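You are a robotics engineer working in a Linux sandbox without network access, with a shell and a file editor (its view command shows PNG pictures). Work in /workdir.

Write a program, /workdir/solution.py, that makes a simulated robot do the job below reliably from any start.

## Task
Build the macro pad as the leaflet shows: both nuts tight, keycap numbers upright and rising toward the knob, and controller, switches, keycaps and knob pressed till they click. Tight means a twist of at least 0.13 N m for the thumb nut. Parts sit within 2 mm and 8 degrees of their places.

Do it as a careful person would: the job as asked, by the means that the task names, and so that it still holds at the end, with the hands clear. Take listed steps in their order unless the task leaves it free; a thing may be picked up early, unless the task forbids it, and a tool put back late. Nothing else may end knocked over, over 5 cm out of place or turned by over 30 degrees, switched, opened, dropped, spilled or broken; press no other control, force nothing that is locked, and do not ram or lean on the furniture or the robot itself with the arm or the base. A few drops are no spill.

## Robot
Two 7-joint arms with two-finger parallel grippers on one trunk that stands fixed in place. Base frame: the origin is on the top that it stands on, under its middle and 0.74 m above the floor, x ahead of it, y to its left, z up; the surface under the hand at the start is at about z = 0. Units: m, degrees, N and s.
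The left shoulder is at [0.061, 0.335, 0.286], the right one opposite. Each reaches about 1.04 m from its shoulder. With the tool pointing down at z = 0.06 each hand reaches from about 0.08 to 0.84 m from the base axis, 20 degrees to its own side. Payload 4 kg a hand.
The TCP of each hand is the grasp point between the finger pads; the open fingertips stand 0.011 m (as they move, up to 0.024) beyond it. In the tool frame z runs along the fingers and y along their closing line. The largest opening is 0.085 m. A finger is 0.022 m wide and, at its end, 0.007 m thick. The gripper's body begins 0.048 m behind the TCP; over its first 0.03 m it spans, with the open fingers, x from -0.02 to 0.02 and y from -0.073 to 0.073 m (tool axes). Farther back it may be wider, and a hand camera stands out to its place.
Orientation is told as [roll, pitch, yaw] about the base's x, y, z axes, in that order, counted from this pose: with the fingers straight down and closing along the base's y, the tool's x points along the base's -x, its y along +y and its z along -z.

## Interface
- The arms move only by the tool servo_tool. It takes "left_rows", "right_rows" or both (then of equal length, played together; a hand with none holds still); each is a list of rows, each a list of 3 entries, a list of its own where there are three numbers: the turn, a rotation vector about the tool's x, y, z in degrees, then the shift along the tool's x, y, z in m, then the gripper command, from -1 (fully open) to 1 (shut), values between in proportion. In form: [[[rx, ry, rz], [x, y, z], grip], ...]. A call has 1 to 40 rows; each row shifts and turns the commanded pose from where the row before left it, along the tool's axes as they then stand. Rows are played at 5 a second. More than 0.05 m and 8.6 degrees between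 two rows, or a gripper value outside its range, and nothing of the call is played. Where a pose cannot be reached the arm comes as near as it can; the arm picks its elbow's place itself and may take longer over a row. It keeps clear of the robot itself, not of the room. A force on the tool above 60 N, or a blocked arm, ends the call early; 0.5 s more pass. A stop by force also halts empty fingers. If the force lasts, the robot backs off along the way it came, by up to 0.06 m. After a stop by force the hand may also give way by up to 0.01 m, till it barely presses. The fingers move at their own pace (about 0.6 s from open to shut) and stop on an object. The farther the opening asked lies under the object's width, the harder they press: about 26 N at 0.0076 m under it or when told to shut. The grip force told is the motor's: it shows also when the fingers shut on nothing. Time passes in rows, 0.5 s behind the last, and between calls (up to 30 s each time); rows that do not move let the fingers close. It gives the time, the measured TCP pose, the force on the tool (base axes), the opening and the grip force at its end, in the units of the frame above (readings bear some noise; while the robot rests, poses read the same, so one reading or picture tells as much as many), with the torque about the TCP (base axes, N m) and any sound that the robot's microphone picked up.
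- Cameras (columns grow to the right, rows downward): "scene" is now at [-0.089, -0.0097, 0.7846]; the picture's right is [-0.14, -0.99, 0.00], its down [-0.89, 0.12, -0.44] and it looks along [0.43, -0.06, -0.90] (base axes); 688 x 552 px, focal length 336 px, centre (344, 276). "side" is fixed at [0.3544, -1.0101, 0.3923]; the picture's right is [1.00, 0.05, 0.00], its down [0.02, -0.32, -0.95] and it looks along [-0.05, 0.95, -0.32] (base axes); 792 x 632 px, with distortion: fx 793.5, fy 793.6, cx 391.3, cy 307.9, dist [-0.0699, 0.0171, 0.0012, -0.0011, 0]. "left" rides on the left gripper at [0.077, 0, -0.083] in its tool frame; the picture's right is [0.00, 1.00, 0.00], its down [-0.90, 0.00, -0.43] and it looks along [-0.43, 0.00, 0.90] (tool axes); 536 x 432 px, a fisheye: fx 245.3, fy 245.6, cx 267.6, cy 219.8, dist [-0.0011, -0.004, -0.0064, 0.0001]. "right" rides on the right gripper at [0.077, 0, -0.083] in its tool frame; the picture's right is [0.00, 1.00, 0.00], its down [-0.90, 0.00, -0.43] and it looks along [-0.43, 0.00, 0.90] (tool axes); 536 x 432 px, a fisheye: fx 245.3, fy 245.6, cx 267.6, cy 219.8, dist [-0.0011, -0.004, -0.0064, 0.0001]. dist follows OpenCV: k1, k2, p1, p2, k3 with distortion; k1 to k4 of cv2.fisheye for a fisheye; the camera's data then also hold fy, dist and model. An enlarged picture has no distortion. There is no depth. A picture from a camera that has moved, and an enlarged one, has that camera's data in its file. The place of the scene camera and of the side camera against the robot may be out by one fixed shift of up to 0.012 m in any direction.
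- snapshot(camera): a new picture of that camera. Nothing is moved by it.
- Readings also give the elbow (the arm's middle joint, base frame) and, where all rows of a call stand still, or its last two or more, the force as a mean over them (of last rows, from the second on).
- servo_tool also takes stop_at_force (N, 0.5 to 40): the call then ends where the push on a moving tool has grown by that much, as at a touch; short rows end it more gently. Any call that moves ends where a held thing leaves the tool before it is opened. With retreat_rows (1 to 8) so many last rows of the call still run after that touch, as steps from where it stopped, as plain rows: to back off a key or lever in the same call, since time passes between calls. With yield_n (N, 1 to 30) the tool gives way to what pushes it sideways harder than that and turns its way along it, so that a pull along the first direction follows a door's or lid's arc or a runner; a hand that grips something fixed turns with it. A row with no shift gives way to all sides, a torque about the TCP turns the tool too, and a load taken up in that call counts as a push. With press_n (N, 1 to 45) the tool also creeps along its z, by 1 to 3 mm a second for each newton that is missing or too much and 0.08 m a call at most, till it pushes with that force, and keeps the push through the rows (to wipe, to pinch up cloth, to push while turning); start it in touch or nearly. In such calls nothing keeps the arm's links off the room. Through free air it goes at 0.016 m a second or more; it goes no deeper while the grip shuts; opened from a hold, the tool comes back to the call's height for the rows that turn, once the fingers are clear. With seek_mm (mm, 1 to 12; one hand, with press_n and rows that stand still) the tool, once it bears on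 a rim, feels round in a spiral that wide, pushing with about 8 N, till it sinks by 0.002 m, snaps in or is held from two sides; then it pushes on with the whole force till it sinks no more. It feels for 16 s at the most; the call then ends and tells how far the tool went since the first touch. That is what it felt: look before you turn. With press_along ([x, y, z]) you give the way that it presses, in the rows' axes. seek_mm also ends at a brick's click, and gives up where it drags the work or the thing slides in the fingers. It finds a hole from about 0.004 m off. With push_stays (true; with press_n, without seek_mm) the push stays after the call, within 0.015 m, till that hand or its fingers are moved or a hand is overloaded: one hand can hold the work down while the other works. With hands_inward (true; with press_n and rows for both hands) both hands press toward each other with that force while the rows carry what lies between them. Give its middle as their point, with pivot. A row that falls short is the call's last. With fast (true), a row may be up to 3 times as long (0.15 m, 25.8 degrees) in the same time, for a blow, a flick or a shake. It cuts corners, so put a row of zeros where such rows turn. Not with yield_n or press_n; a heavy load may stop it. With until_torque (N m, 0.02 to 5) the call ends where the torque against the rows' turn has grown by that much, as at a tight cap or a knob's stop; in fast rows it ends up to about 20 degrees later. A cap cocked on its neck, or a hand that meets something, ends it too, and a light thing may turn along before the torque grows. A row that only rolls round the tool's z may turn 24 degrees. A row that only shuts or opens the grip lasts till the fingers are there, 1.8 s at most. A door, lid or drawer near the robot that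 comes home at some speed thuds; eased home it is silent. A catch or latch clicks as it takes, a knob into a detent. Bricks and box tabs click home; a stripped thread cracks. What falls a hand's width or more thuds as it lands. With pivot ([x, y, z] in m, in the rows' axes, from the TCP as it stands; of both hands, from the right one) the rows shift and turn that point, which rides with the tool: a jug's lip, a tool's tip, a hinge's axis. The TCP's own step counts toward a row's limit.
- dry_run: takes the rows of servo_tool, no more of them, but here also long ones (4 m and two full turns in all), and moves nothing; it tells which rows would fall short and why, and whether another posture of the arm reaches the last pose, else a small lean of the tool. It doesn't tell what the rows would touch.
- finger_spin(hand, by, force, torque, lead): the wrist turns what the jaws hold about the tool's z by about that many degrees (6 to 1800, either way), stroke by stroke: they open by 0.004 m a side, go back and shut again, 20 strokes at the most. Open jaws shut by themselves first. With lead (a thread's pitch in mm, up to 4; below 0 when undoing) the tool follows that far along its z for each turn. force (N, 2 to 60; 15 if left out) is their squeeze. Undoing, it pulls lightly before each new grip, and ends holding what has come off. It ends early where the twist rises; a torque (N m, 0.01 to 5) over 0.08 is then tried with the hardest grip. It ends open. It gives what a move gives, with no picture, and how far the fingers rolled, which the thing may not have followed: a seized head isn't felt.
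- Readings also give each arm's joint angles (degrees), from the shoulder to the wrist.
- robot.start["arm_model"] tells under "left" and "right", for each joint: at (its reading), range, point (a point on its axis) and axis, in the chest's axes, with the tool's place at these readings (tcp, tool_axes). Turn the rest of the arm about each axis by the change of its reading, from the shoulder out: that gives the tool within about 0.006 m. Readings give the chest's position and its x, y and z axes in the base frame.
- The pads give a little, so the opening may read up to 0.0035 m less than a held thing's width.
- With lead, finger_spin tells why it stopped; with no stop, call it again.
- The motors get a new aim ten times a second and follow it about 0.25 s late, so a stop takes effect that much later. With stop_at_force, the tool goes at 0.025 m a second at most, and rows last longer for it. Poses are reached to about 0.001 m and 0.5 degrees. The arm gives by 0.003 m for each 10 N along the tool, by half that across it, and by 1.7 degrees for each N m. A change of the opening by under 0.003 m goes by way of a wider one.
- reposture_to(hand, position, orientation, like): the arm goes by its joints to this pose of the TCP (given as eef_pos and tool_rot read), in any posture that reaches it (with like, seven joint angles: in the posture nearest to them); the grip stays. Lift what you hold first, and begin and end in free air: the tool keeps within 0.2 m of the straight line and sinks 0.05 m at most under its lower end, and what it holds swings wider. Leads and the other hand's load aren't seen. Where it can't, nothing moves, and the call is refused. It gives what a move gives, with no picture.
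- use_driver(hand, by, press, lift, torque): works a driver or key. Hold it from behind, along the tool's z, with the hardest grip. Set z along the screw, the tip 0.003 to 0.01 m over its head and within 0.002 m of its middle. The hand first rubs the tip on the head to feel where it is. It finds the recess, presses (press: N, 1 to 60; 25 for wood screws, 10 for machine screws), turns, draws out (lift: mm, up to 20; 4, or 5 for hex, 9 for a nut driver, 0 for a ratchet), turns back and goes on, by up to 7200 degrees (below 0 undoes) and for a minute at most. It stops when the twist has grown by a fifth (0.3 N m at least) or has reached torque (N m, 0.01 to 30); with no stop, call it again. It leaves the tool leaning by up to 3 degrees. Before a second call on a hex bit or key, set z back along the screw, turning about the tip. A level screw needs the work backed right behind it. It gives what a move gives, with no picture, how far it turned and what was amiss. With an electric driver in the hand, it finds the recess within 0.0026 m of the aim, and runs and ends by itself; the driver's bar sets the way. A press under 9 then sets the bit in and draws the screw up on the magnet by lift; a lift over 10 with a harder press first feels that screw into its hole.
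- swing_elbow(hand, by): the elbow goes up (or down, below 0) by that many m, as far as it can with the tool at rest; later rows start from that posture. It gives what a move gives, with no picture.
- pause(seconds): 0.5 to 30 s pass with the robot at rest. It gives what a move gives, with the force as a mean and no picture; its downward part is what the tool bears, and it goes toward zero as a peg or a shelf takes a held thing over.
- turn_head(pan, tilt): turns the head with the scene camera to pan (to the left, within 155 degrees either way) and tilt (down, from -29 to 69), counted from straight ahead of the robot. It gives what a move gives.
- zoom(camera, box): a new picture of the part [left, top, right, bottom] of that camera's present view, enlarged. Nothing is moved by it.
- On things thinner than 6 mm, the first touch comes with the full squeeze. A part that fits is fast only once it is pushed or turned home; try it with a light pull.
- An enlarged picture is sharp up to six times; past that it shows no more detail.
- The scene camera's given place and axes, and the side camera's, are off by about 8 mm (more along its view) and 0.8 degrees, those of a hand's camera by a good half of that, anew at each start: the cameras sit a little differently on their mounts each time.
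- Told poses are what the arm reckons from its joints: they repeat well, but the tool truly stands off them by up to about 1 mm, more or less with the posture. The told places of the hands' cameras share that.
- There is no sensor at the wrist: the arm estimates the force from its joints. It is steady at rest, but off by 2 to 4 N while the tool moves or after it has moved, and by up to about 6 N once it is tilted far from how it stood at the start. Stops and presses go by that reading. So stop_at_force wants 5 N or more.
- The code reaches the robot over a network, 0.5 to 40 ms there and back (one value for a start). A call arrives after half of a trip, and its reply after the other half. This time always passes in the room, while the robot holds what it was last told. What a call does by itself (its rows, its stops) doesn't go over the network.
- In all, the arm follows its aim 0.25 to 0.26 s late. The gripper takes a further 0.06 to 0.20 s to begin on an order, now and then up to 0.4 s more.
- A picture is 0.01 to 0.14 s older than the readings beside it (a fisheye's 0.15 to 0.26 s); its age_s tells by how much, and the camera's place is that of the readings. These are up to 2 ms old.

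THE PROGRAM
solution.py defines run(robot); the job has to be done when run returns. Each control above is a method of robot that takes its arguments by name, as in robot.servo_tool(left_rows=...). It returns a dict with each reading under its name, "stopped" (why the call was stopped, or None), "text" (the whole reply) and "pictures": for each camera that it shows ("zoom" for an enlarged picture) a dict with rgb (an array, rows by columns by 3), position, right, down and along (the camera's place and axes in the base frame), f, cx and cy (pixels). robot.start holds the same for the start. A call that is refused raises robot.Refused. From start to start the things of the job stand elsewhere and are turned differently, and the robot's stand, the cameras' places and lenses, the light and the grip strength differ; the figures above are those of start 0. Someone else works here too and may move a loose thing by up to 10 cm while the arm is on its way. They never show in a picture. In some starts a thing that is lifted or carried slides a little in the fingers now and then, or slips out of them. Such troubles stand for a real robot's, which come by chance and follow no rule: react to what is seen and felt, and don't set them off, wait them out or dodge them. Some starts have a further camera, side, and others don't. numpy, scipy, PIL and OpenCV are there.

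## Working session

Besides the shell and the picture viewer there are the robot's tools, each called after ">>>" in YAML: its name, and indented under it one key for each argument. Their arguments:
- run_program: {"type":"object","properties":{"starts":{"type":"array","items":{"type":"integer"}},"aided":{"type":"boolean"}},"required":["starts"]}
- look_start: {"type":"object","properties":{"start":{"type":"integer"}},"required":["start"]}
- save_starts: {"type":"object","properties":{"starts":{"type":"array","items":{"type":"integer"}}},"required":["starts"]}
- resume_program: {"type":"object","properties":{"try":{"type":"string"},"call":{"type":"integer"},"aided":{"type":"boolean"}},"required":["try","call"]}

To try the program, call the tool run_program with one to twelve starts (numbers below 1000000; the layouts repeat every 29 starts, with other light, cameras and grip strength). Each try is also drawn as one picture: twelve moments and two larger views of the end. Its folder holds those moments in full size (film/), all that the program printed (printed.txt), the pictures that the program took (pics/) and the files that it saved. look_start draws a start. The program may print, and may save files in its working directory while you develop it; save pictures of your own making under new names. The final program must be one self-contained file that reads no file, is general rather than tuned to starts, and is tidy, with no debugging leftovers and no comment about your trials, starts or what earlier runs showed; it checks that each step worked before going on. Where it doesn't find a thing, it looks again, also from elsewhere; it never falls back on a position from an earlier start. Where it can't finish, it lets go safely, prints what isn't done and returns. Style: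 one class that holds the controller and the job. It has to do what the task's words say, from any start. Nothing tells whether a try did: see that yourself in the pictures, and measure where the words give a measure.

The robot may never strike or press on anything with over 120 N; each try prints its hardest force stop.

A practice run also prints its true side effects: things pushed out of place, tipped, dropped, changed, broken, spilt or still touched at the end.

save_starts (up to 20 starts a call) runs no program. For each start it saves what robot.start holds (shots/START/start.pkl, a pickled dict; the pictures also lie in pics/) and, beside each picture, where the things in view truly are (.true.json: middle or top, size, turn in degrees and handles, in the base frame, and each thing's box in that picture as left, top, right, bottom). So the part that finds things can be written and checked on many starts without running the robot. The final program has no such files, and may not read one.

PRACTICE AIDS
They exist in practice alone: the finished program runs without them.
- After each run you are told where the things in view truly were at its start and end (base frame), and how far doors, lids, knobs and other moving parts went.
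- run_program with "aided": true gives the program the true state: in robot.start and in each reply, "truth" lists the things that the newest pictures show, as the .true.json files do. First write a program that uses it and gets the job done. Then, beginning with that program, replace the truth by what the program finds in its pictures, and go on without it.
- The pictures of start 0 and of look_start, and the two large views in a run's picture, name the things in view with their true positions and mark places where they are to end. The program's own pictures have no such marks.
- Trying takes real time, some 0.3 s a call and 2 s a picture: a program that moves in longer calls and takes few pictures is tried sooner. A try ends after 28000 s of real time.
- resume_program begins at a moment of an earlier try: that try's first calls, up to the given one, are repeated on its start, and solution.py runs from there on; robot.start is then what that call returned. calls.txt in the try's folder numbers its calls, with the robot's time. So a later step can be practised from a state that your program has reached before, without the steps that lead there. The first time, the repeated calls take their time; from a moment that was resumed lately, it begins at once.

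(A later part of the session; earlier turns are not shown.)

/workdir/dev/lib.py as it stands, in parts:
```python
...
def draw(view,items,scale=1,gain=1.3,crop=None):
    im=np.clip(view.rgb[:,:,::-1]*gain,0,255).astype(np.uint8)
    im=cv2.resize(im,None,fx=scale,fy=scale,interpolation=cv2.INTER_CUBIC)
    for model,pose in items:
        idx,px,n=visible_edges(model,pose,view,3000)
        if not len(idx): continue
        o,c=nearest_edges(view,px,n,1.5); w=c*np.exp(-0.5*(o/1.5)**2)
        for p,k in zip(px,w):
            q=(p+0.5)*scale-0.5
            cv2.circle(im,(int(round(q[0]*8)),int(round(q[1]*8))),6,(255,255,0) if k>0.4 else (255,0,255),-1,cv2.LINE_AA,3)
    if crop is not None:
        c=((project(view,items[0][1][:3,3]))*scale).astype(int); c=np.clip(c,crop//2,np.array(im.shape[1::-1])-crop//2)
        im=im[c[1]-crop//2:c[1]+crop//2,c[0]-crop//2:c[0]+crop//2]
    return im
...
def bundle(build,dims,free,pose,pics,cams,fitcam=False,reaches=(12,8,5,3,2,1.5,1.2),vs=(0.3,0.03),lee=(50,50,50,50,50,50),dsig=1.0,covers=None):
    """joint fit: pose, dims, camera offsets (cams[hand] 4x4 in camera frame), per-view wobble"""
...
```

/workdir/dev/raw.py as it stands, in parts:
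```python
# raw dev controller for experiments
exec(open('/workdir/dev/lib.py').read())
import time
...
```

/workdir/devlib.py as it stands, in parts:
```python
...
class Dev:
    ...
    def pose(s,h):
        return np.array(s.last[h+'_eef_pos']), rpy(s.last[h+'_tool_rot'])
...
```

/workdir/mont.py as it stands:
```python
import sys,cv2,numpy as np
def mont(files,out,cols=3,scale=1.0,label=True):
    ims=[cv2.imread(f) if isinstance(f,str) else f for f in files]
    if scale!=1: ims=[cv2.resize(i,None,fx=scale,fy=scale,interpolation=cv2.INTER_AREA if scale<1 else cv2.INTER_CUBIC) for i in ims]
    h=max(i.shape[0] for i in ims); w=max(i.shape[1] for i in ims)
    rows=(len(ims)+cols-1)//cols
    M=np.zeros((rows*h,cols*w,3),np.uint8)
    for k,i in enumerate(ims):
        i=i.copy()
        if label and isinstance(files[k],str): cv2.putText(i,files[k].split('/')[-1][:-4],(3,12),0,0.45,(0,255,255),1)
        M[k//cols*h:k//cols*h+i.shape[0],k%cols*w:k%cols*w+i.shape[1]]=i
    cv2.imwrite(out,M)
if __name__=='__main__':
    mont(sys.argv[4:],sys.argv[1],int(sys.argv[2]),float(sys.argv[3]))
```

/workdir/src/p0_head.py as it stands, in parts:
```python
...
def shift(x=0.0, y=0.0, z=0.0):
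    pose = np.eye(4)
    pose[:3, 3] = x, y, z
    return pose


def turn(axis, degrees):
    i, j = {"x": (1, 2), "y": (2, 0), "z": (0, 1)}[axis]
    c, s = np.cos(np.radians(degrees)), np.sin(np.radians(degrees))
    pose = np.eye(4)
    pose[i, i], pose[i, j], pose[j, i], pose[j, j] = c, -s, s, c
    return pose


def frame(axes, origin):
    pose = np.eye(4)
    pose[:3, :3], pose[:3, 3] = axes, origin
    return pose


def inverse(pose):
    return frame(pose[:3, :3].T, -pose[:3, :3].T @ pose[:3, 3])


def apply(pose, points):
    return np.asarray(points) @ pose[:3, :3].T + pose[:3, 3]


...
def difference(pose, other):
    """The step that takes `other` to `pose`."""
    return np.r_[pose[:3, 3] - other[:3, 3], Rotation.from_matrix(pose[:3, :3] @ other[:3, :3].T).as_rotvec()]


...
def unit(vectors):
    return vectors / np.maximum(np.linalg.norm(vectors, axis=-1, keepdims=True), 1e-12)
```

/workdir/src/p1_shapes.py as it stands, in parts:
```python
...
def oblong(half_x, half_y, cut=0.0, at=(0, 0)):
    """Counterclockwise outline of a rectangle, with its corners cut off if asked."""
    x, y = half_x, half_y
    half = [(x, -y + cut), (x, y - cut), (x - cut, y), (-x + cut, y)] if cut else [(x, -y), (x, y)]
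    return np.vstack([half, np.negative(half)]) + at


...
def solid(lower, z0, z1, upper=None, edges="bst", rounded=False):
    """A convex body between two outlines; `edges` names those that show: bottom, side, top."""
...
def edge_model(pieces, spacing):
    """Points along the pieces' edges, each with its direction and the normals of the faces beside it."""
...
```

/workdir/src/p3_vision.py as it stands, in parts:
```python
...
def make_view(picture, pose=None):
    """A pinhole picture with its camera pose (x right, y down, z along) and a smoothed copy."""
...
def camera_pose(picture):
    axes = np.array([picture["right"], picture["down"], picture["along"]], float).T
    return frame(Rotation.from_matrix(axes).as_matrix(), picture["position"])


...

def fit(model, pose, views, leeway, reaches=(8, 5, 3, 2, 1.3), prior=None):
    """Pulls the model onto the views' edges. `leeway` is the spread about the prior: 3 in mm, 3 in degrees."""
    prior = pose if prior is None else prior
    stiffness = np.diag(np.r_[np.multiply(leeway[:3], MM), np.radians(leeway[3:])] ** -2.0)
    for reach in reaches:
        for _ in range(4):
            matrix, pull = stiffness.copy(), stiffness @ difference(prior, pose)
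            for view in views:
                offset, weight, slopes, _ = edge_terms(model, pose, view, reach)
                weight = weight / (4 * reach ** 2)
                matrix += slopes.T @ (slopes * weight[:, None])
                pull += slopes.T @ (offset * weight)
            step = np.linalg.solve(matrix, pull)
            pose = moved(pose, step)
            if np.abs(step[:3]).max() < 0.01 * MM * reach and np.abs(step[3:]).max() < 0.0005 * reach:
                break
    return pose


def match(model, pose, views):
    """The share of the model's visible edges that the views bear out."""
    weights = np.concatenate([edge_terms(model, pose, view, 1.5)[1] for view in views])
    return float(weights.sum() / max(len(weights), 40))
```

View /workdir/pics/a.png

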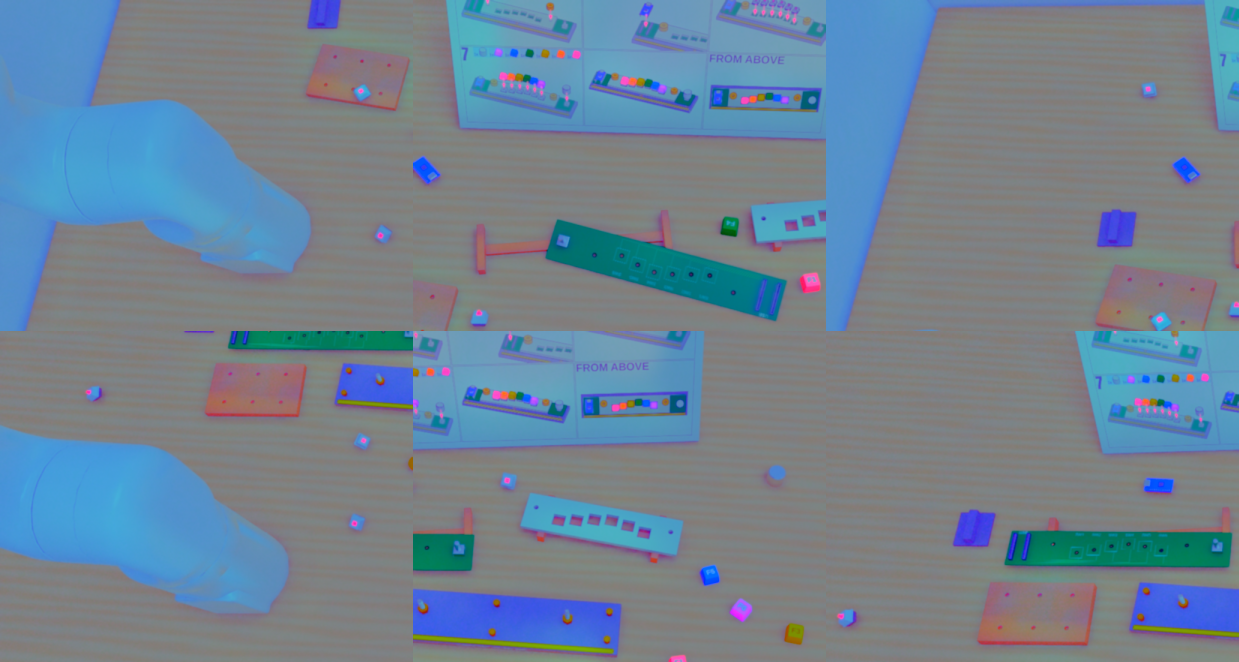

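```bash
cd /workdir; cat > dev/m5.py <<'EOF'
exec(open('/workdir/dev/lib.py').read())
S=[p for p in pickle.load(open('runs/006_start0/shots.pkl','rb')) if p['name']=='ctrl']
def ctrl(d):
    ps=[solid(oblong(d['W'],d['L']),d['z1'],d['z2']),solid(oblong(d['c'],d['c'],at=(0,d['cy'])),d['z2'],d['cz']),
        solid(oblong(d['uw'],d['ul'],0.7,at=(0,d['uy'])),d['z2'],d['uz'],edges='bt')]
    for s in(-1,1):
        ps.append(solid(oblong(1.25,d['hl'],at=(s*7.62,d['py'])),d['z0'],d['z1'],edges='b'))
        for i in range(12):
            at=(s*7.62,d['py']+(i-5.5)*2.54)
            ps.append(solid(oblong(d['pw'],d['pw'],at=at),0,d['z0'],edges='sb'))
            ps.append(solid(oblong(.4,.4,at=at),d['z2'],d['pz'],edges='t'))
    return edge_model(ps,0.7)
D=dict(W=9,L=16.5,z0=4,z1=6.2,z2=7.8,c=3.5,cy=-2.5,cz=8.8,uw=4.5,ul=3.6,uy=13.8,uz=11,hl=15.3,py=0,pw=.4,pz=8.3)
cams={'left':np.eye(4),'right':np.eye(4)}
# per-view init through colour centroid
T=shift(.43,.23,0)@turn('z',130)
best=None
for rep in range(2):
    T,D1,views,m=bundle(ctrl,D,[],T,S,cams,True,reaches=(40,30,20,12,8,5,3),lee=(5,5,5,.01,.01,5))
T,D1,views,m=bundle(ctrl,D,list(D),T,S,cams,True,reaches=(5,3,2,1.5,1.3),lee=(5,5,5,.01,.01,5),dsig=0.5)
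mont([draw(v,[(m,T)],1,1.8) for v in views],'pics/a.png',2)
EOF
python3 dev/m5.py
```

```text
pose [431.06 229.76 -3.34] yaw 130.71 tilt 0.00 scores [0.812 0.814 0.827 0.832]

left [ 2.241  2.72  -0.701] [ 0.281  0.076 -0.029]
right [0. 0. 0.] [0. 0. 0.]
wobble mm [0.293 0.538 0.343]
pose [431.07 229.77 -3.40] yaw 130.72 tilt 0.00 scores [0.81  0.814 0.826 0.831]

left [ 2.251  2.691 -0.651] [ 0.284  0.069 -0.038]
right [0. 0. 0.] [0. 0. 0.]
wobble mm [0.283 0.54  0.344]
pose [430.98 229.69 -3.22] yaw 130.62 tilt 0.00 scores [0.81  0.858 0.859 0.824]
W=8.98(0.02)  L=16.43(0.04)  z0=3.94(0.12)  z1=6.32(0.11)  z2=7.96(0.10)  c=3.50(0.03)  cy=-2.96(0.04)  cz=8.92(0.11)  uw=4.39(0.04)  ul=3.40(0.04)  uy=13.86(0.05)  uz=10.91(0.12)  hl=15.24(0.14)  py=0.02(0.03)  pw=0.42(0.02)  pz=8.93(0.10)
left [ 2.355  2.541 -0.572] [0.161 0.052 0.082]
right [0. 0. 0.] [0. 0. 0.]
wobble mm [0.262 0.495 0.507]
```

View /workdir/pics/a.png

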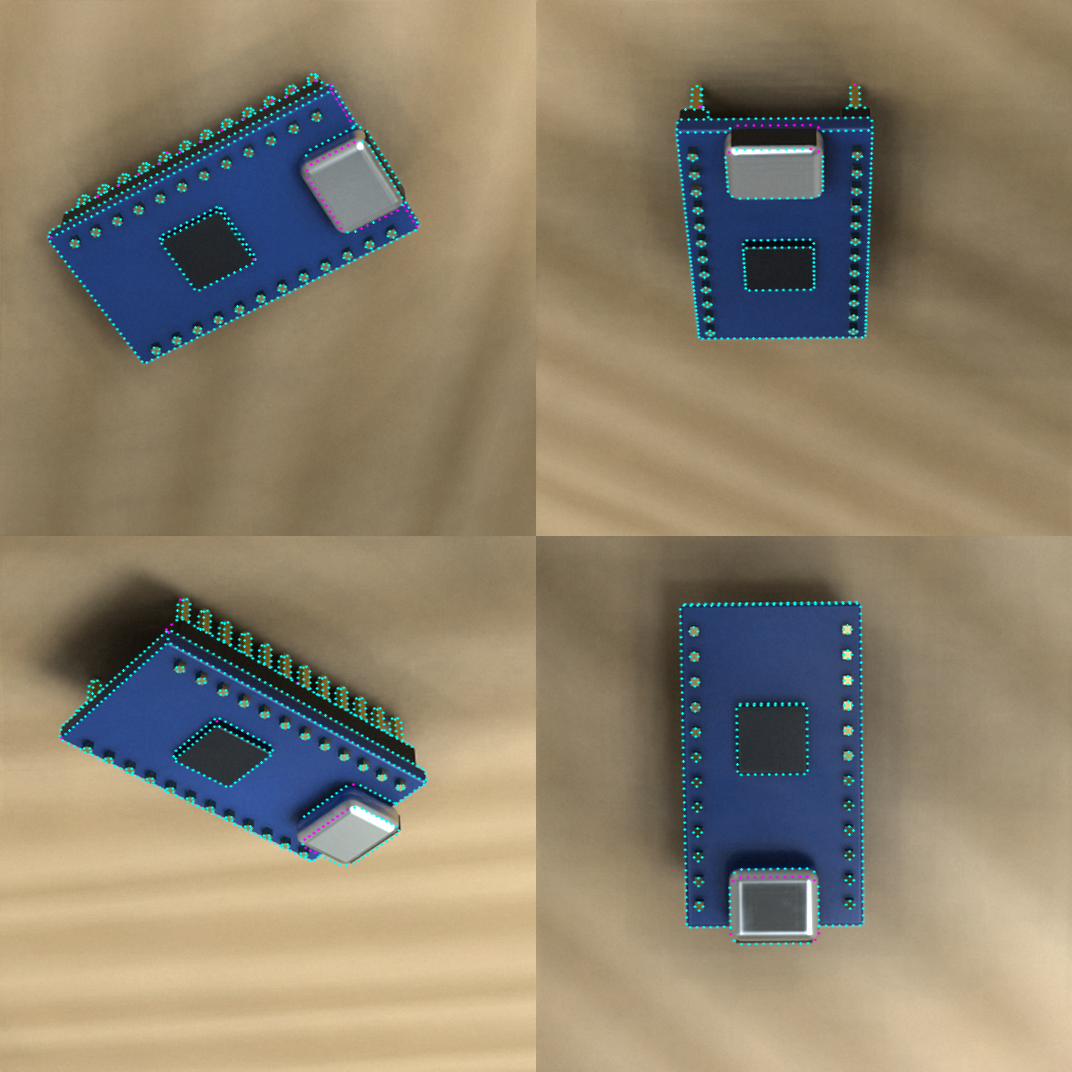

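```bash
cd /workdir; cat > src/p1_shapes.py <<'EOF'

# ---------------------------------------------------------------- shapes

def oblong(half_x, half_y, cut=0.0, at=(0, 0)):
    """Counterclockwise outline of a rectangle, with its corners cut off if asked."""
    x, y = half_x, half_y
    half = [(x, -y + cut), (x, y - cut), (x - cut, y), (-x + cut, y)] if cut else [(x, -y), (x, y)]
    return np.vstack([half, np.negative(half)]) + at


def ring(radius, at=(0, 0), sides=24, start=0.0):
    angles = np.radians(start) + np.arange(sides) * 2 * np.pi / sides
    return radius * np.c_[np.cos(angles), np.sin(angles)] + at


def solid(colour, lower, z0, z1, upper=None, edges="bst"):
    """A convex body between two outlines. The edges that show: bottom, top, and sharp or round sides."""
    low = np.c_[lower, np.full(len(lower), z0)] * MM
    high = np.c_[lower if upper is None else upper, np.full(len(lower), z1)] * MM
    low_next, high_next = np.roll(low, -1, 0), np.roll(high, -1, 0)
    sides = unit(np.cross(low_next - low, high - low))
    tops = np.tile(UP, (len(low), 1))
    kinds = {"b": (low, low_next, sides, -tops, False), "t": (high, high_next, sides, tops, False),
             "s": (low, high, sides, np.roll(sides, 1, 0), False), "r": (low, high, sides, np.roll(sides, 1, 0), True)}
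    planes = np.vstack([np.c_[sides, -np.sum(sides * low, 1)], [0, 0, 1, -z1 * MM], [0, 0, -1, z0 * MM]])
    return Record(colour=colour, lines=[kinds[kind] for kind in edges], planes=planes, corners=np.vstack([low, high]))


def mark(colour, outline, z, facing=1):
    """An outline drawn on a flat face, or the rim of a hole in it."""
    points = np.c_[outline, np.full(len(outline), z)] * MM
    normals = np.tile(UP * facing, (len(points), 1))
    return Record(colour=colour, lines=[(points, np.roll(points, -1, 0), normals, normals, False)],
                  planes=None, corners=points)


def placed(pieces, pose):
    """The pieces, moved by the pose."""
    axes, result = pose[:3, :3].T, []
    for piece in pieces:
        lines = [(apply(pose, starts), apply(pose, ends), firsts @ axes, seconds @ axes, rounded)
                 for starts, ends, firsts, seconds, rounded in piece.lines]
        result.append(Record(colour=piece.colour, lines=lines, corners=apply(pose, piece.corners),
                             planes=None if piece.planes is None else piece.planes @ inverse(pose)))
    return result


def edge_model(pieces, spacing):
    """Points along the pieces' edges, each with its direction and the normals of the faces beside it."""
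    rows = []
    for piece in pieces:
        for starts, ends, firsts, seconds, rounded in piece.lines:
            lengths = np.linalg.norm(ends - starts, axis=1)
            counts = np.maximum(1, (lengths / (spacing * MM) + 0.37).astype(int))
            line = np.repeat(np.arange(len(counts)), counts)
            share = (np.arange(len(line)) - (np.cumsum(counts) - counts)[line] + 0.5) / counts[line]
            steps = (ends - starts)[line]
            rows.append(np.c_[starts[line] + share[:, None] * steps, unit(steps), firsts[line], seconds[line],
                              np.full(len(line), rounded)])
    rows = np.vstack(rows)
    bodies = [piece for piece in pieces if piece.planes is not None]
    return Record(pieces=pieces, points=rows[:, :3], along=rows[:, 3:6], first=rows[:, 6:9], second=rows[:, 9:12],
                  rounded=rows[:, 12] > 0, planes=np.vstack([body.planes for body in bodies]),
                  starts=np.cumsum([0] + [len(body.planes) for body in bodies[:-1]]),
                  corners=np.vstack([body.corners for body in bodies]))


def hidden(model, points, eye):
    """Which points the model's bodies hide from the eye (all in the model's frame)."""
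    outside = points @ model.planes[:, :3].T + model.planes[:, 3] + 0.04 * MM
    rate = (eye - points) @ model.planes[:, :3].T
    crossing = -outside / np.where(np.abs(rate) < 1e-12, 1e-12, rate)
    enter = np.maximum.reduceat(np.where(rate < 0, crossing, 0.0), model.starts, axis=1)
    leave = np.minimum.reduceat(np.where(rate >= 0, crossing, 1.0), model.starts, axis=1)
    return (enter < leave).any(1)


def gaps(model, points):
    """About how far each point lies outside the model's bodies."""
    outside = points @ model.planes[:, :3].T + model.planes[:, 3]
    return np.maximum.reduceat(outside, model.starts, axis=1).min(1)
EOF
cat > src/p2_parts.py <<'EOF'

# ---------------------------------------------------------------- the kit
# The pad's frame: x toward the knob, y away from the yellow stripe, z up from the table.

KEYS = [(-47.625 + 19.05 * i, y) for i, y in enumerate((-6, -2, 3, 6, 3, -2))]
STUDS = [(-76, 5), (76, 5)]
CAP_COLOURS = ("red", "orange", "yellow", "green", "blue", "purple")
BOARD_LEVEL, PLATE_LEVEL, PLATE_TOP = 17.0, 18.6, 23.6


def base_shape():
    pieces = [solid("dark", oblong(131, 30, 0.8), 0, 9.5, edges="t"),
              mark("yellow", oblong(126.5, 2.2, at=(0, -26.5)), 10)]
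    for x, y in ((-119, 16), (0, 17), (119, 16)):
        pieces += [solid("yellow", ring(3.55, (x, side * y), 6, 30), 10, 17) for side in (-1, 1)]
    for at in STUDS:
        pieces += [solid("yellow", ring(5.55, at, 6, 30), 10, 17), solid("grey", ring(2.5, at, 16), 17, 33, edges="r"),
                   solid("grey", ring(2.5, at, 16), 33, 34, ring(1.6, at, 16), edges="t")]
    return edge_model(pieces, 1.0)


def board_shape():
    pieces = [solid("green", oblong(126, 22), 0, 1.6)]
    pieces += [mark(None, ring(2.85, at, 16), 1.6) for at in STUDS + KEYS]
    pieces += [solid("dark", oblong(2.15, 17.2, at=(-112 + x, 0)), 1.6, 6.6) for x in (-7.62, 7.62)]
    pieces += [solid("grey", oblong(6, 6, at=(112, 0)), 1.6, 8.1), solid("grey", ring(3, (112, 0)), 8.1, 21, edges="r"),
               solid("grey", ring(3, (112, 0)), 21, 21.8, ring(2, (112, 0)), edges="t")]
    return edge_model(pieces, 1.0)


def plate_shape():
    pieces = [solid("grey", oblong(87, 22), 0, 5)]
    pieces += [mark("wood", oblong(7.1, 7.1, at=at), 5) for at in KEYS]
    pieces += [mark("wood", ring(2.8, at, 16), 5) for at in STUDS]
    return edge_model(pieces, 1.0)


def nut_shape():
    return edge_model([solid("yellow", ring(9, sides=32), 0.3, 11.7, edges="brt"),
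                       mark(None, ring(2.5, sides=16), 12), mark(None, ring(2.5, sides=16), 0, -1)], 0.7)


def controller_shape():
    pieces = [solid("blue", oblong(9, 16.45), 6.4, 8), solid("dark", oblong(3.5, 3.5, at=(0, -3)), 8, 9),
              solid("grey", oblong(4.4, 3.45, 0.7, at=(0, 13.9)), 8, 11, edges="bt")]
    for x in (-7.62, 7.62):
        pieces += [solid("dark", oblong(1.25, 15.25, at=(x, 0)), 4, 6.4, edges="b"),
                   solid(None, oblong(0.4, 14.4, at=(x, 0)), 0, 4, edges="")]
        pieces += [mark(None, oblong(0.42, 0.42, at=(x, 2.54 * (i - 5.5))), 8.9) for i in range(12)]
    return edge_model(pieces, 0.7)


def switch_shape():
    return edge_model([solid("dark", ring(2, sides=12), -7.7, -4.9, edges="br"),
                       solid("dark", oblong(6.4, 6.4), -4.9, 0, oblong(6.95, 6.95), edges="bs"),
                       solid("grey", oblong(7.8, 7.8, 0.7), 0, 1, edges="bt"),
                       solid("grey", oblong(6.95, 6.95, 0.55), 1, 6.5, oblong(5.8, 5.8, 0.55), edges="bt"),
                       mark("red", oblong(3, 3), 6.6),
                       solid("red", oblong(2.04, 0.67), 6.6, 10.25, edges="st"),
                       solid("red", oblong(0.67, 2.04), 6.6, 10.25, edges="st")], 0.6)


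def keycap_shape(colour):
    return edge_model([solid(colour, oblong(9, 9, 0.6), 0, 11.7, oblong(7.4, 7.4, 0.6))], 0.6)


def knob_shape():
    return edge_model([solid("grey", ring(10, sides=32), 0, 15, edges="brt")], 0.7)


def finger_reach(opening):
    """How far the fingertips stand beyond the TCP at this opening."""
    return np.sqrt((57.1 * MM) ** 2 - (opening / 2 - 4.9 * MM) ** 2) - 32.2 * MM


def pads_shape(opening):
    """The two finger pads in the tool's frame."""
    arc = np.radians([0, 30, 60, 90])
    corner = np.c_[7.5 + 3.5 * np.cos(arc), 3.5 * np.sin(arc) - 3.5]
    outline = np.vstack([(11, -37.2), corner, corner[::-1] * (-1, 1), (-11, -37.2)])
    pad = [solid(None, outline, 0, 6.4), solid(None, outline, 0, 0.8, edges="t")]
    place = shift(y=-opening / 2, z=finger_reach(opening)) @ turn("x", 90)
    return edge_model(placed(pad, place) + placed(pad, turn("z", 180) @ place), 0.8)
EOF
python3 - <<'EOF'
s=open('/workdir/src/p3_vision.py').read()
s=s.replace('''def fit(model, pose, views, leeway, reaches=(8, 5, 3, 2, 1.3), prior=None):
    """Pulls the model onto the views' edges. `leeway` is the spread about the prior: 3 in mm, 3 in degrees."""
    prior = pose if prior is None else prior
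    stiffness = np.diag(np.r_[np.multiply(leeway[:3], MM), np.radians(leeway[3:])] ** -2.0)
''','''def fit(model, pose, views, leeway, reaches=(8, 5, 3, 2, 1.3), axes=np.eye(3)):
    """Pulls the model onto the views' edges. `leeway` is how far off it may be: along the axes (mm) and about them."""
    prior, spread = pose, np.r_[np.multiply(leeway[:3], MM), np.radians(leeway[3:])]
    scaled = np.kron(np.eye(2), axes) / spread
    stiffness = scaled @ scaled.T
''')
open('/workdir/src/p3_vision.py','w').write(s)
EOF
cat > dev/calib.py <<'EOF'
exec(open('/workdir/dev/lib.py').read())
CAMERA=frame(np.array([[0,1,0],[-0.9026,0,-0.4304],[-0.4304,0,0.9026]]).T,[0.077,0,-0.083])
ims=[]
for k in (0,4,19):
    S=pickle.load(open(f'runs/005_start{k}/shots.pkl','rb'))
    for h in HANDS:
        P={p['name']:p for p in S if p.get('hand')==h}
        V={n:make_view(p,inverse(frame(p['tool'][1],p['tool'][0]))@camera_pose(p)) for n,p in P.items()}
        m=pads_shape(P['f2']['width']); I=np.eye(4)
        res=[]
        for off in itertools.product((-3,0,3),repeat=3):
            T=fit(m,shift(*np.array(off)*MM),[V['f2']],(4,4,4,.05,.05,.05),(4,2,1.3)); res.append((match(m,T,[V['f2']]),T))
        res.sort(key=lambda r:-r[0]); T=res[0][1]
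        print(k,h,'coarse',[round(r[0],2) for r in res[:8]],T[:3,3]*1000)
        T=fit(m,T,[V['fa'],V['fb']],(2,2,2,.5,.5,.5),(5,3,2,1.3)); d=difference(T,I)
        print('   open',round(match(m,T,[V['fa'],V['fb']]),2),d[:3]*1000,np.degrees(d[3:]))
        m2=pads_shape(P['fc']['width']); T2=fit(m2,T,[V['fc']],(2,2,2,.5,.5,.5),(5,3,2,1.3)); d=difference(T2,I)
        print('   w30 ',round(match(m2,T2,[V['fc']]),2),d[:3]*1000,np.degrees(d[3:]),P['fc']['width'])
        if h=='left' and k<10: ims+=[draw(V['f2'],[(m,T)],1,2),draw(V['fa'],[(m,T)],1,2),draw(V['fc'],[(m2,T2)],1,2)]
mont(ims,'pics/a.png',3,0.9)
EOF
python3 dev/calib.py
```

```text
0 left coarse [0.7, 0.7, 0.7, 0.7, 0.69, 0.69, 0.57, 0.47] [ 1.974 -2.158  2.684]
   open 0.59 [ 1.838 -2.269  2.909] [-0.174 -0.165 -0.184]
   w30  0.58 [ 2.169 -2.379  2.341] [-0.155 -0.275 -0.207] 0.0296
0 right coarse [0.67, 0.66, 0.66, 0.66, 0.66, 0.66, 0.64, 0.63] [-1.119  0.248  1.045]
   open 0.54 [-1.272  0.205  0.921] [-0.033 -0.069  0.256]
   w30  0.54 [-1.092  0.347  0.018] [ 0.063 -0.106  0.18 ] 0.0296
4 left coarse [0.73, 0.73, 0.57, 0.55, 0.55, 0.54, 0.54, 0.51] [-0.317  1.342  4.96 ]
   open 0.64 [-0.456  1.146  5.5  ] [-0.406  0.276 -0.463]
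   w30  0.65 [0.197 1.21  3.875] [-0.429  0.014 -0.518] 0.0299
4 right coarse [0.68, 0.67, 0.67, 0.46, 0.44, 0.44, 0.44, 0.43] [ 2.915 -4.086 -2.688]
   open 0.56 [ 2.754 -4.098 -2.532] [ 0.299 -0.289  0.077]
   w30  0.6 [ 2.896 -4.061 -3.431] [ 0.327 -0.482  0.119] 0.0299
19 left coarse [0.49, 0.49, 0.45, 0.44, 0.42, 0.41, 0.4, 0.4] [ 4.381  1.687 -3.217]
   open 0.39 [ 4.147  1.672 -3.241] [-0.222 -0.268  0.043]
   w30  0.44 [ 4.616  1.584 -5.209] [-0.171 -0.344 -0.017] 0.0296
19 right coarse [0.61, 0.42, 0.42, 0.41, 0.41, 0.4, 0.39, 0.39] [ 4.581  1.216 -6.757]
   open 0.54 [ 4.139  1.439 -7.064] [-0.032  0.37   0.171]
   w30  0.54 [ 4.301  1.402 -7.479] [-0.029  0.439  0.236] 0.03
```

View /workdir/pics/a.png

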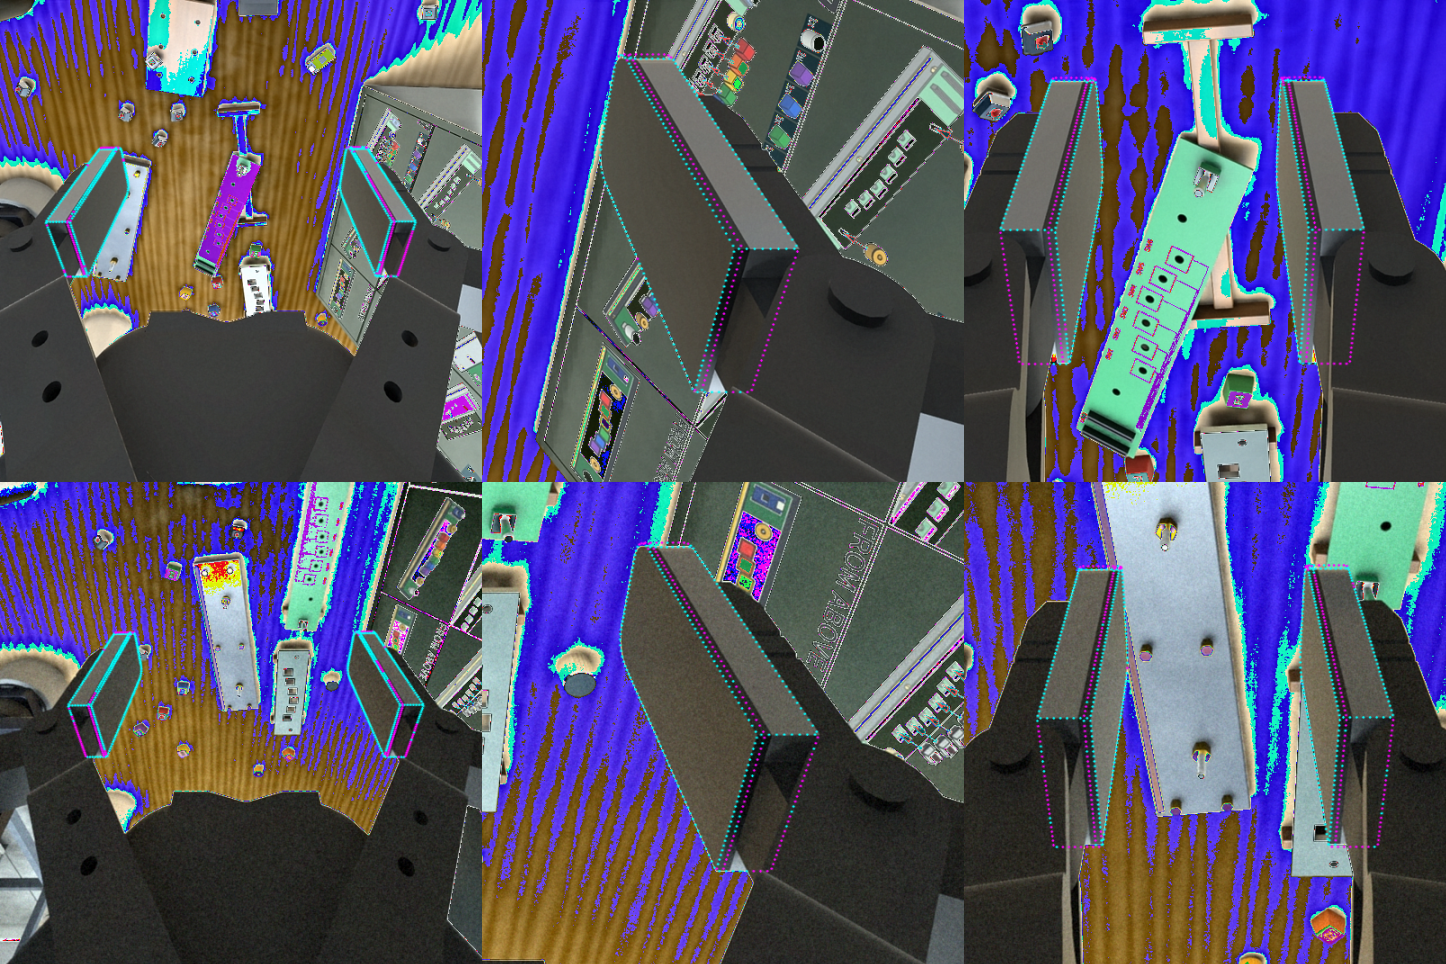

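```bash
cd /workdir; sed -i 's/im=np.clip(view.rgb\[:,:,::-1\]\*gain,0,255)/im=np.clip(view.rgb[:,:,::-1]*float(gain),0,255)/' dev/lib.py; cat > /tmp/t.py <<'EOF'
exec(open('/workdir/dev/lib.py').read())
S=pickle.load(open(f'runs/005_start0/shots.pkl','rb'))
P={p['name']:p for p in S if p.get('hand')=='left'}
a=np.clip(P['fc']['rgb'][60:400,20:200,::-1]*2.5,0,255).astype(np.uint8); b=np.clip(P['fa']['rgb'][50:450,100:380,::-1]*2.5,0,255).astype(np.uint8)
cv2.imwrite('pics/a.png',np.hstack([cv2.resize(a,(424,800),interpolation=cv2.INTER_CUBIC),cv2.resize(b,(560,800),interpolation=cv2.INTER_CUBIC)]))
from scipy.optimize import least_squares
def pads(d,w):
    arc=np.radians([0,30,60,90]); r=d['r']; X=d['X']
    corner=np.c_[X-r+r*np.cos(arc),r*np.sin(arc)-r]
    o=np.vstack([(X,-d['len']),corner,corner[::-1]*(-1,1),(-X,-d['len'])])
    side=mark(None,oblong(d['len2']/2,(d['t']-d['s'])/2,at=(d['len2']/2+r,(d['t']+d['s'])/2)),0)
    pad=[solid(None,o,0,d['t'],edges='b'),solid(None,o,d['s'],d['t'],edges='bt')]
    for l in pad[1].lines: pass
    pad[1].lines=[tuple(x[:-1] if hasattr(x,'shape') else x for x in l) for l in pad[1].lines]
    pad[1].lines.append(tuple(x[:1] if hasattr(x,'shape') else x for x in solid(None,o,d['s'],d['t'],edges='s').lines[0]))
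    place=shift(y=-w/2-d['dw']*MM,z=finger_reach(w))@turn('x',90)
    return edge_model(placed(pad,place)+placed(pad,turn('z',180)@place),0.8)
D=dict(r=3.5,X=11,len=37.2,len2=30,t=6.4,s=1.3,dw=0)
for k in (0,4,19):
  S=pickle.load(open(f'runs/005_start{k}/shots.pkl','rb'))
  for h in HANDS:
    P={p['name']:p for p in S if p.get('hand')==h}
    V={n:make_view(p,inverse(frame(p['tool'][1],p['tool'][0]))@camera_pose(p)) for n,p in P.items()}
    m=pads(D,P['f2']['width']); res=[]
    for off in itertools.product((-3,0,3),(-3,0,3),(-5,0,5)):
        T=fit(m,shift(*np.array(off)*MM),[V['f2']],(4,4,4,.05,.05,.05),(4,2,1.3)); res.append((match(m,T,[V['f2']]),T))
    T=max(res,key=lambda r:r[0])[1]
    for names in (('fa','fb'),('fc',)):
        p=P[names[0]]; T0=frame(p['tool'][1],p['tool'][0])
        import io,contextlib
        with contextlib.redirect_stdout(io.StringIO()):
            T1,D1,views,mm=bundle(lambda d:pads(d,p['width']),D,['len','t','s','r','dw'],T0@T,[P[n] for n in names],{'left':np.eye(4),'right':np.eye(4)},False,reaches=(5,3,2,1.3),lee=(2,2,2,.4,.4,.4),vs=(.001,.0001),dsig=.4)
        d=difference(inverse(T0)@T1,np.eye(4))
        print(k,h,names,round(match(mm,T1,views),2),d[:3]*1000,np.degrees(d[3:]),{a:round(float(D1[a]),2) for a in ('len','t','s','r','dw')})
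EOF
python3 /tmp/t.py
```

```text
0 left ('fa', 'fb') 0.89 [ 1.515 -2.273  3.269] [-0.154 -0.252 -0.17 ] {'len': 37.35, 't': 6.58, 's': 1.57, 'r': 3.82, 'dw': 0.13}
0 left ('fc',) 0.93 [ 1.624 -2.398  2.878] [-0.155 -0.221 -0.205] {'len': 37.15, 't': 6.6, 's': 1.58, 'r': 3.68, 'dw': 0.07}
0 right ('fa', 'fb') 0.86 [-1.697  0.202  1.264] [-0.035 -0.274  0.263] {'len': 37.35, 't': 6.62, 's': 1.56, 'r': 3.91, 'dw': 0.15}
0 right ('fc',) 0.87 [-1.512  0.347  0.466] [ 0.057 -0.138  0.182] {'len': 37.27, 't': 6.61, 's': 1.55, 'r': 3.54, 'dw': 0.03}
4 left ('fa', 'fb') 0.93 [-0.777  1.148  5.815] [-0.399  0.117 -0.467] {'len': 37.35, 't': 6.6, 's': 1.57, 'r': 3.95, 'dw': 0.12}
4 left ('fc',) 0.93 [-0.804  1.234  5.   ] [-0.422  0.042 -0.488] {'len': 37.19, 't': 6.6, 's': 1.56, 'r': 3.64, 'dw': 0.19}
4 right ('fa', 'fb') 0.85 [ 2.566 -4.085 -2.325] [ 0.313 -0.444  0.11 ] {'len': 37.35, 't': 6.6, 's': 1.57, 'r': 3.94, 'dw': 0.02}
4 right ('fc',) 0.92 [ 2.531 -4.081 -3.069] [ 0.307 -0.37   0.105] {'len': 37.2, 't': 6.6, 's': 1.57, 'r': 3.62, 'dw': 0.04}
19 left ('fa', 'fb') 0.87 [ 3.777  1.599 -8.188] [-0.069 -0.321 -0.018] {'len': 37.36, 't': 6.6, 's': 1.58, 'r': 4.08, 'dw': 0.16}
19 left ('fc',) 0.91 [ 3.931  1.597 -8.915] [-0.06  -0.155 -0.019] {'len': 37.21, 't': 6.58, 's': 1.56, 'r': 3.55, 'dw': 0.11}
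19 right ('fa', 'fb') 0.85 [ 3.767  1.456 -6.704] [-0.019  0.184  0.174] {'len': 37.39, 't': 6.61, 's': 1.56, 'r': 3.95, 'dw': 0.13}
19 right ('fc',) 0.9 [ 4.074  1.407 -7.338] [-0.031  0.087  0.222] {'len': 37.27, 't': 6.63, 's': 1.57, 'r': 3.64, 'dw': -0.01}
```

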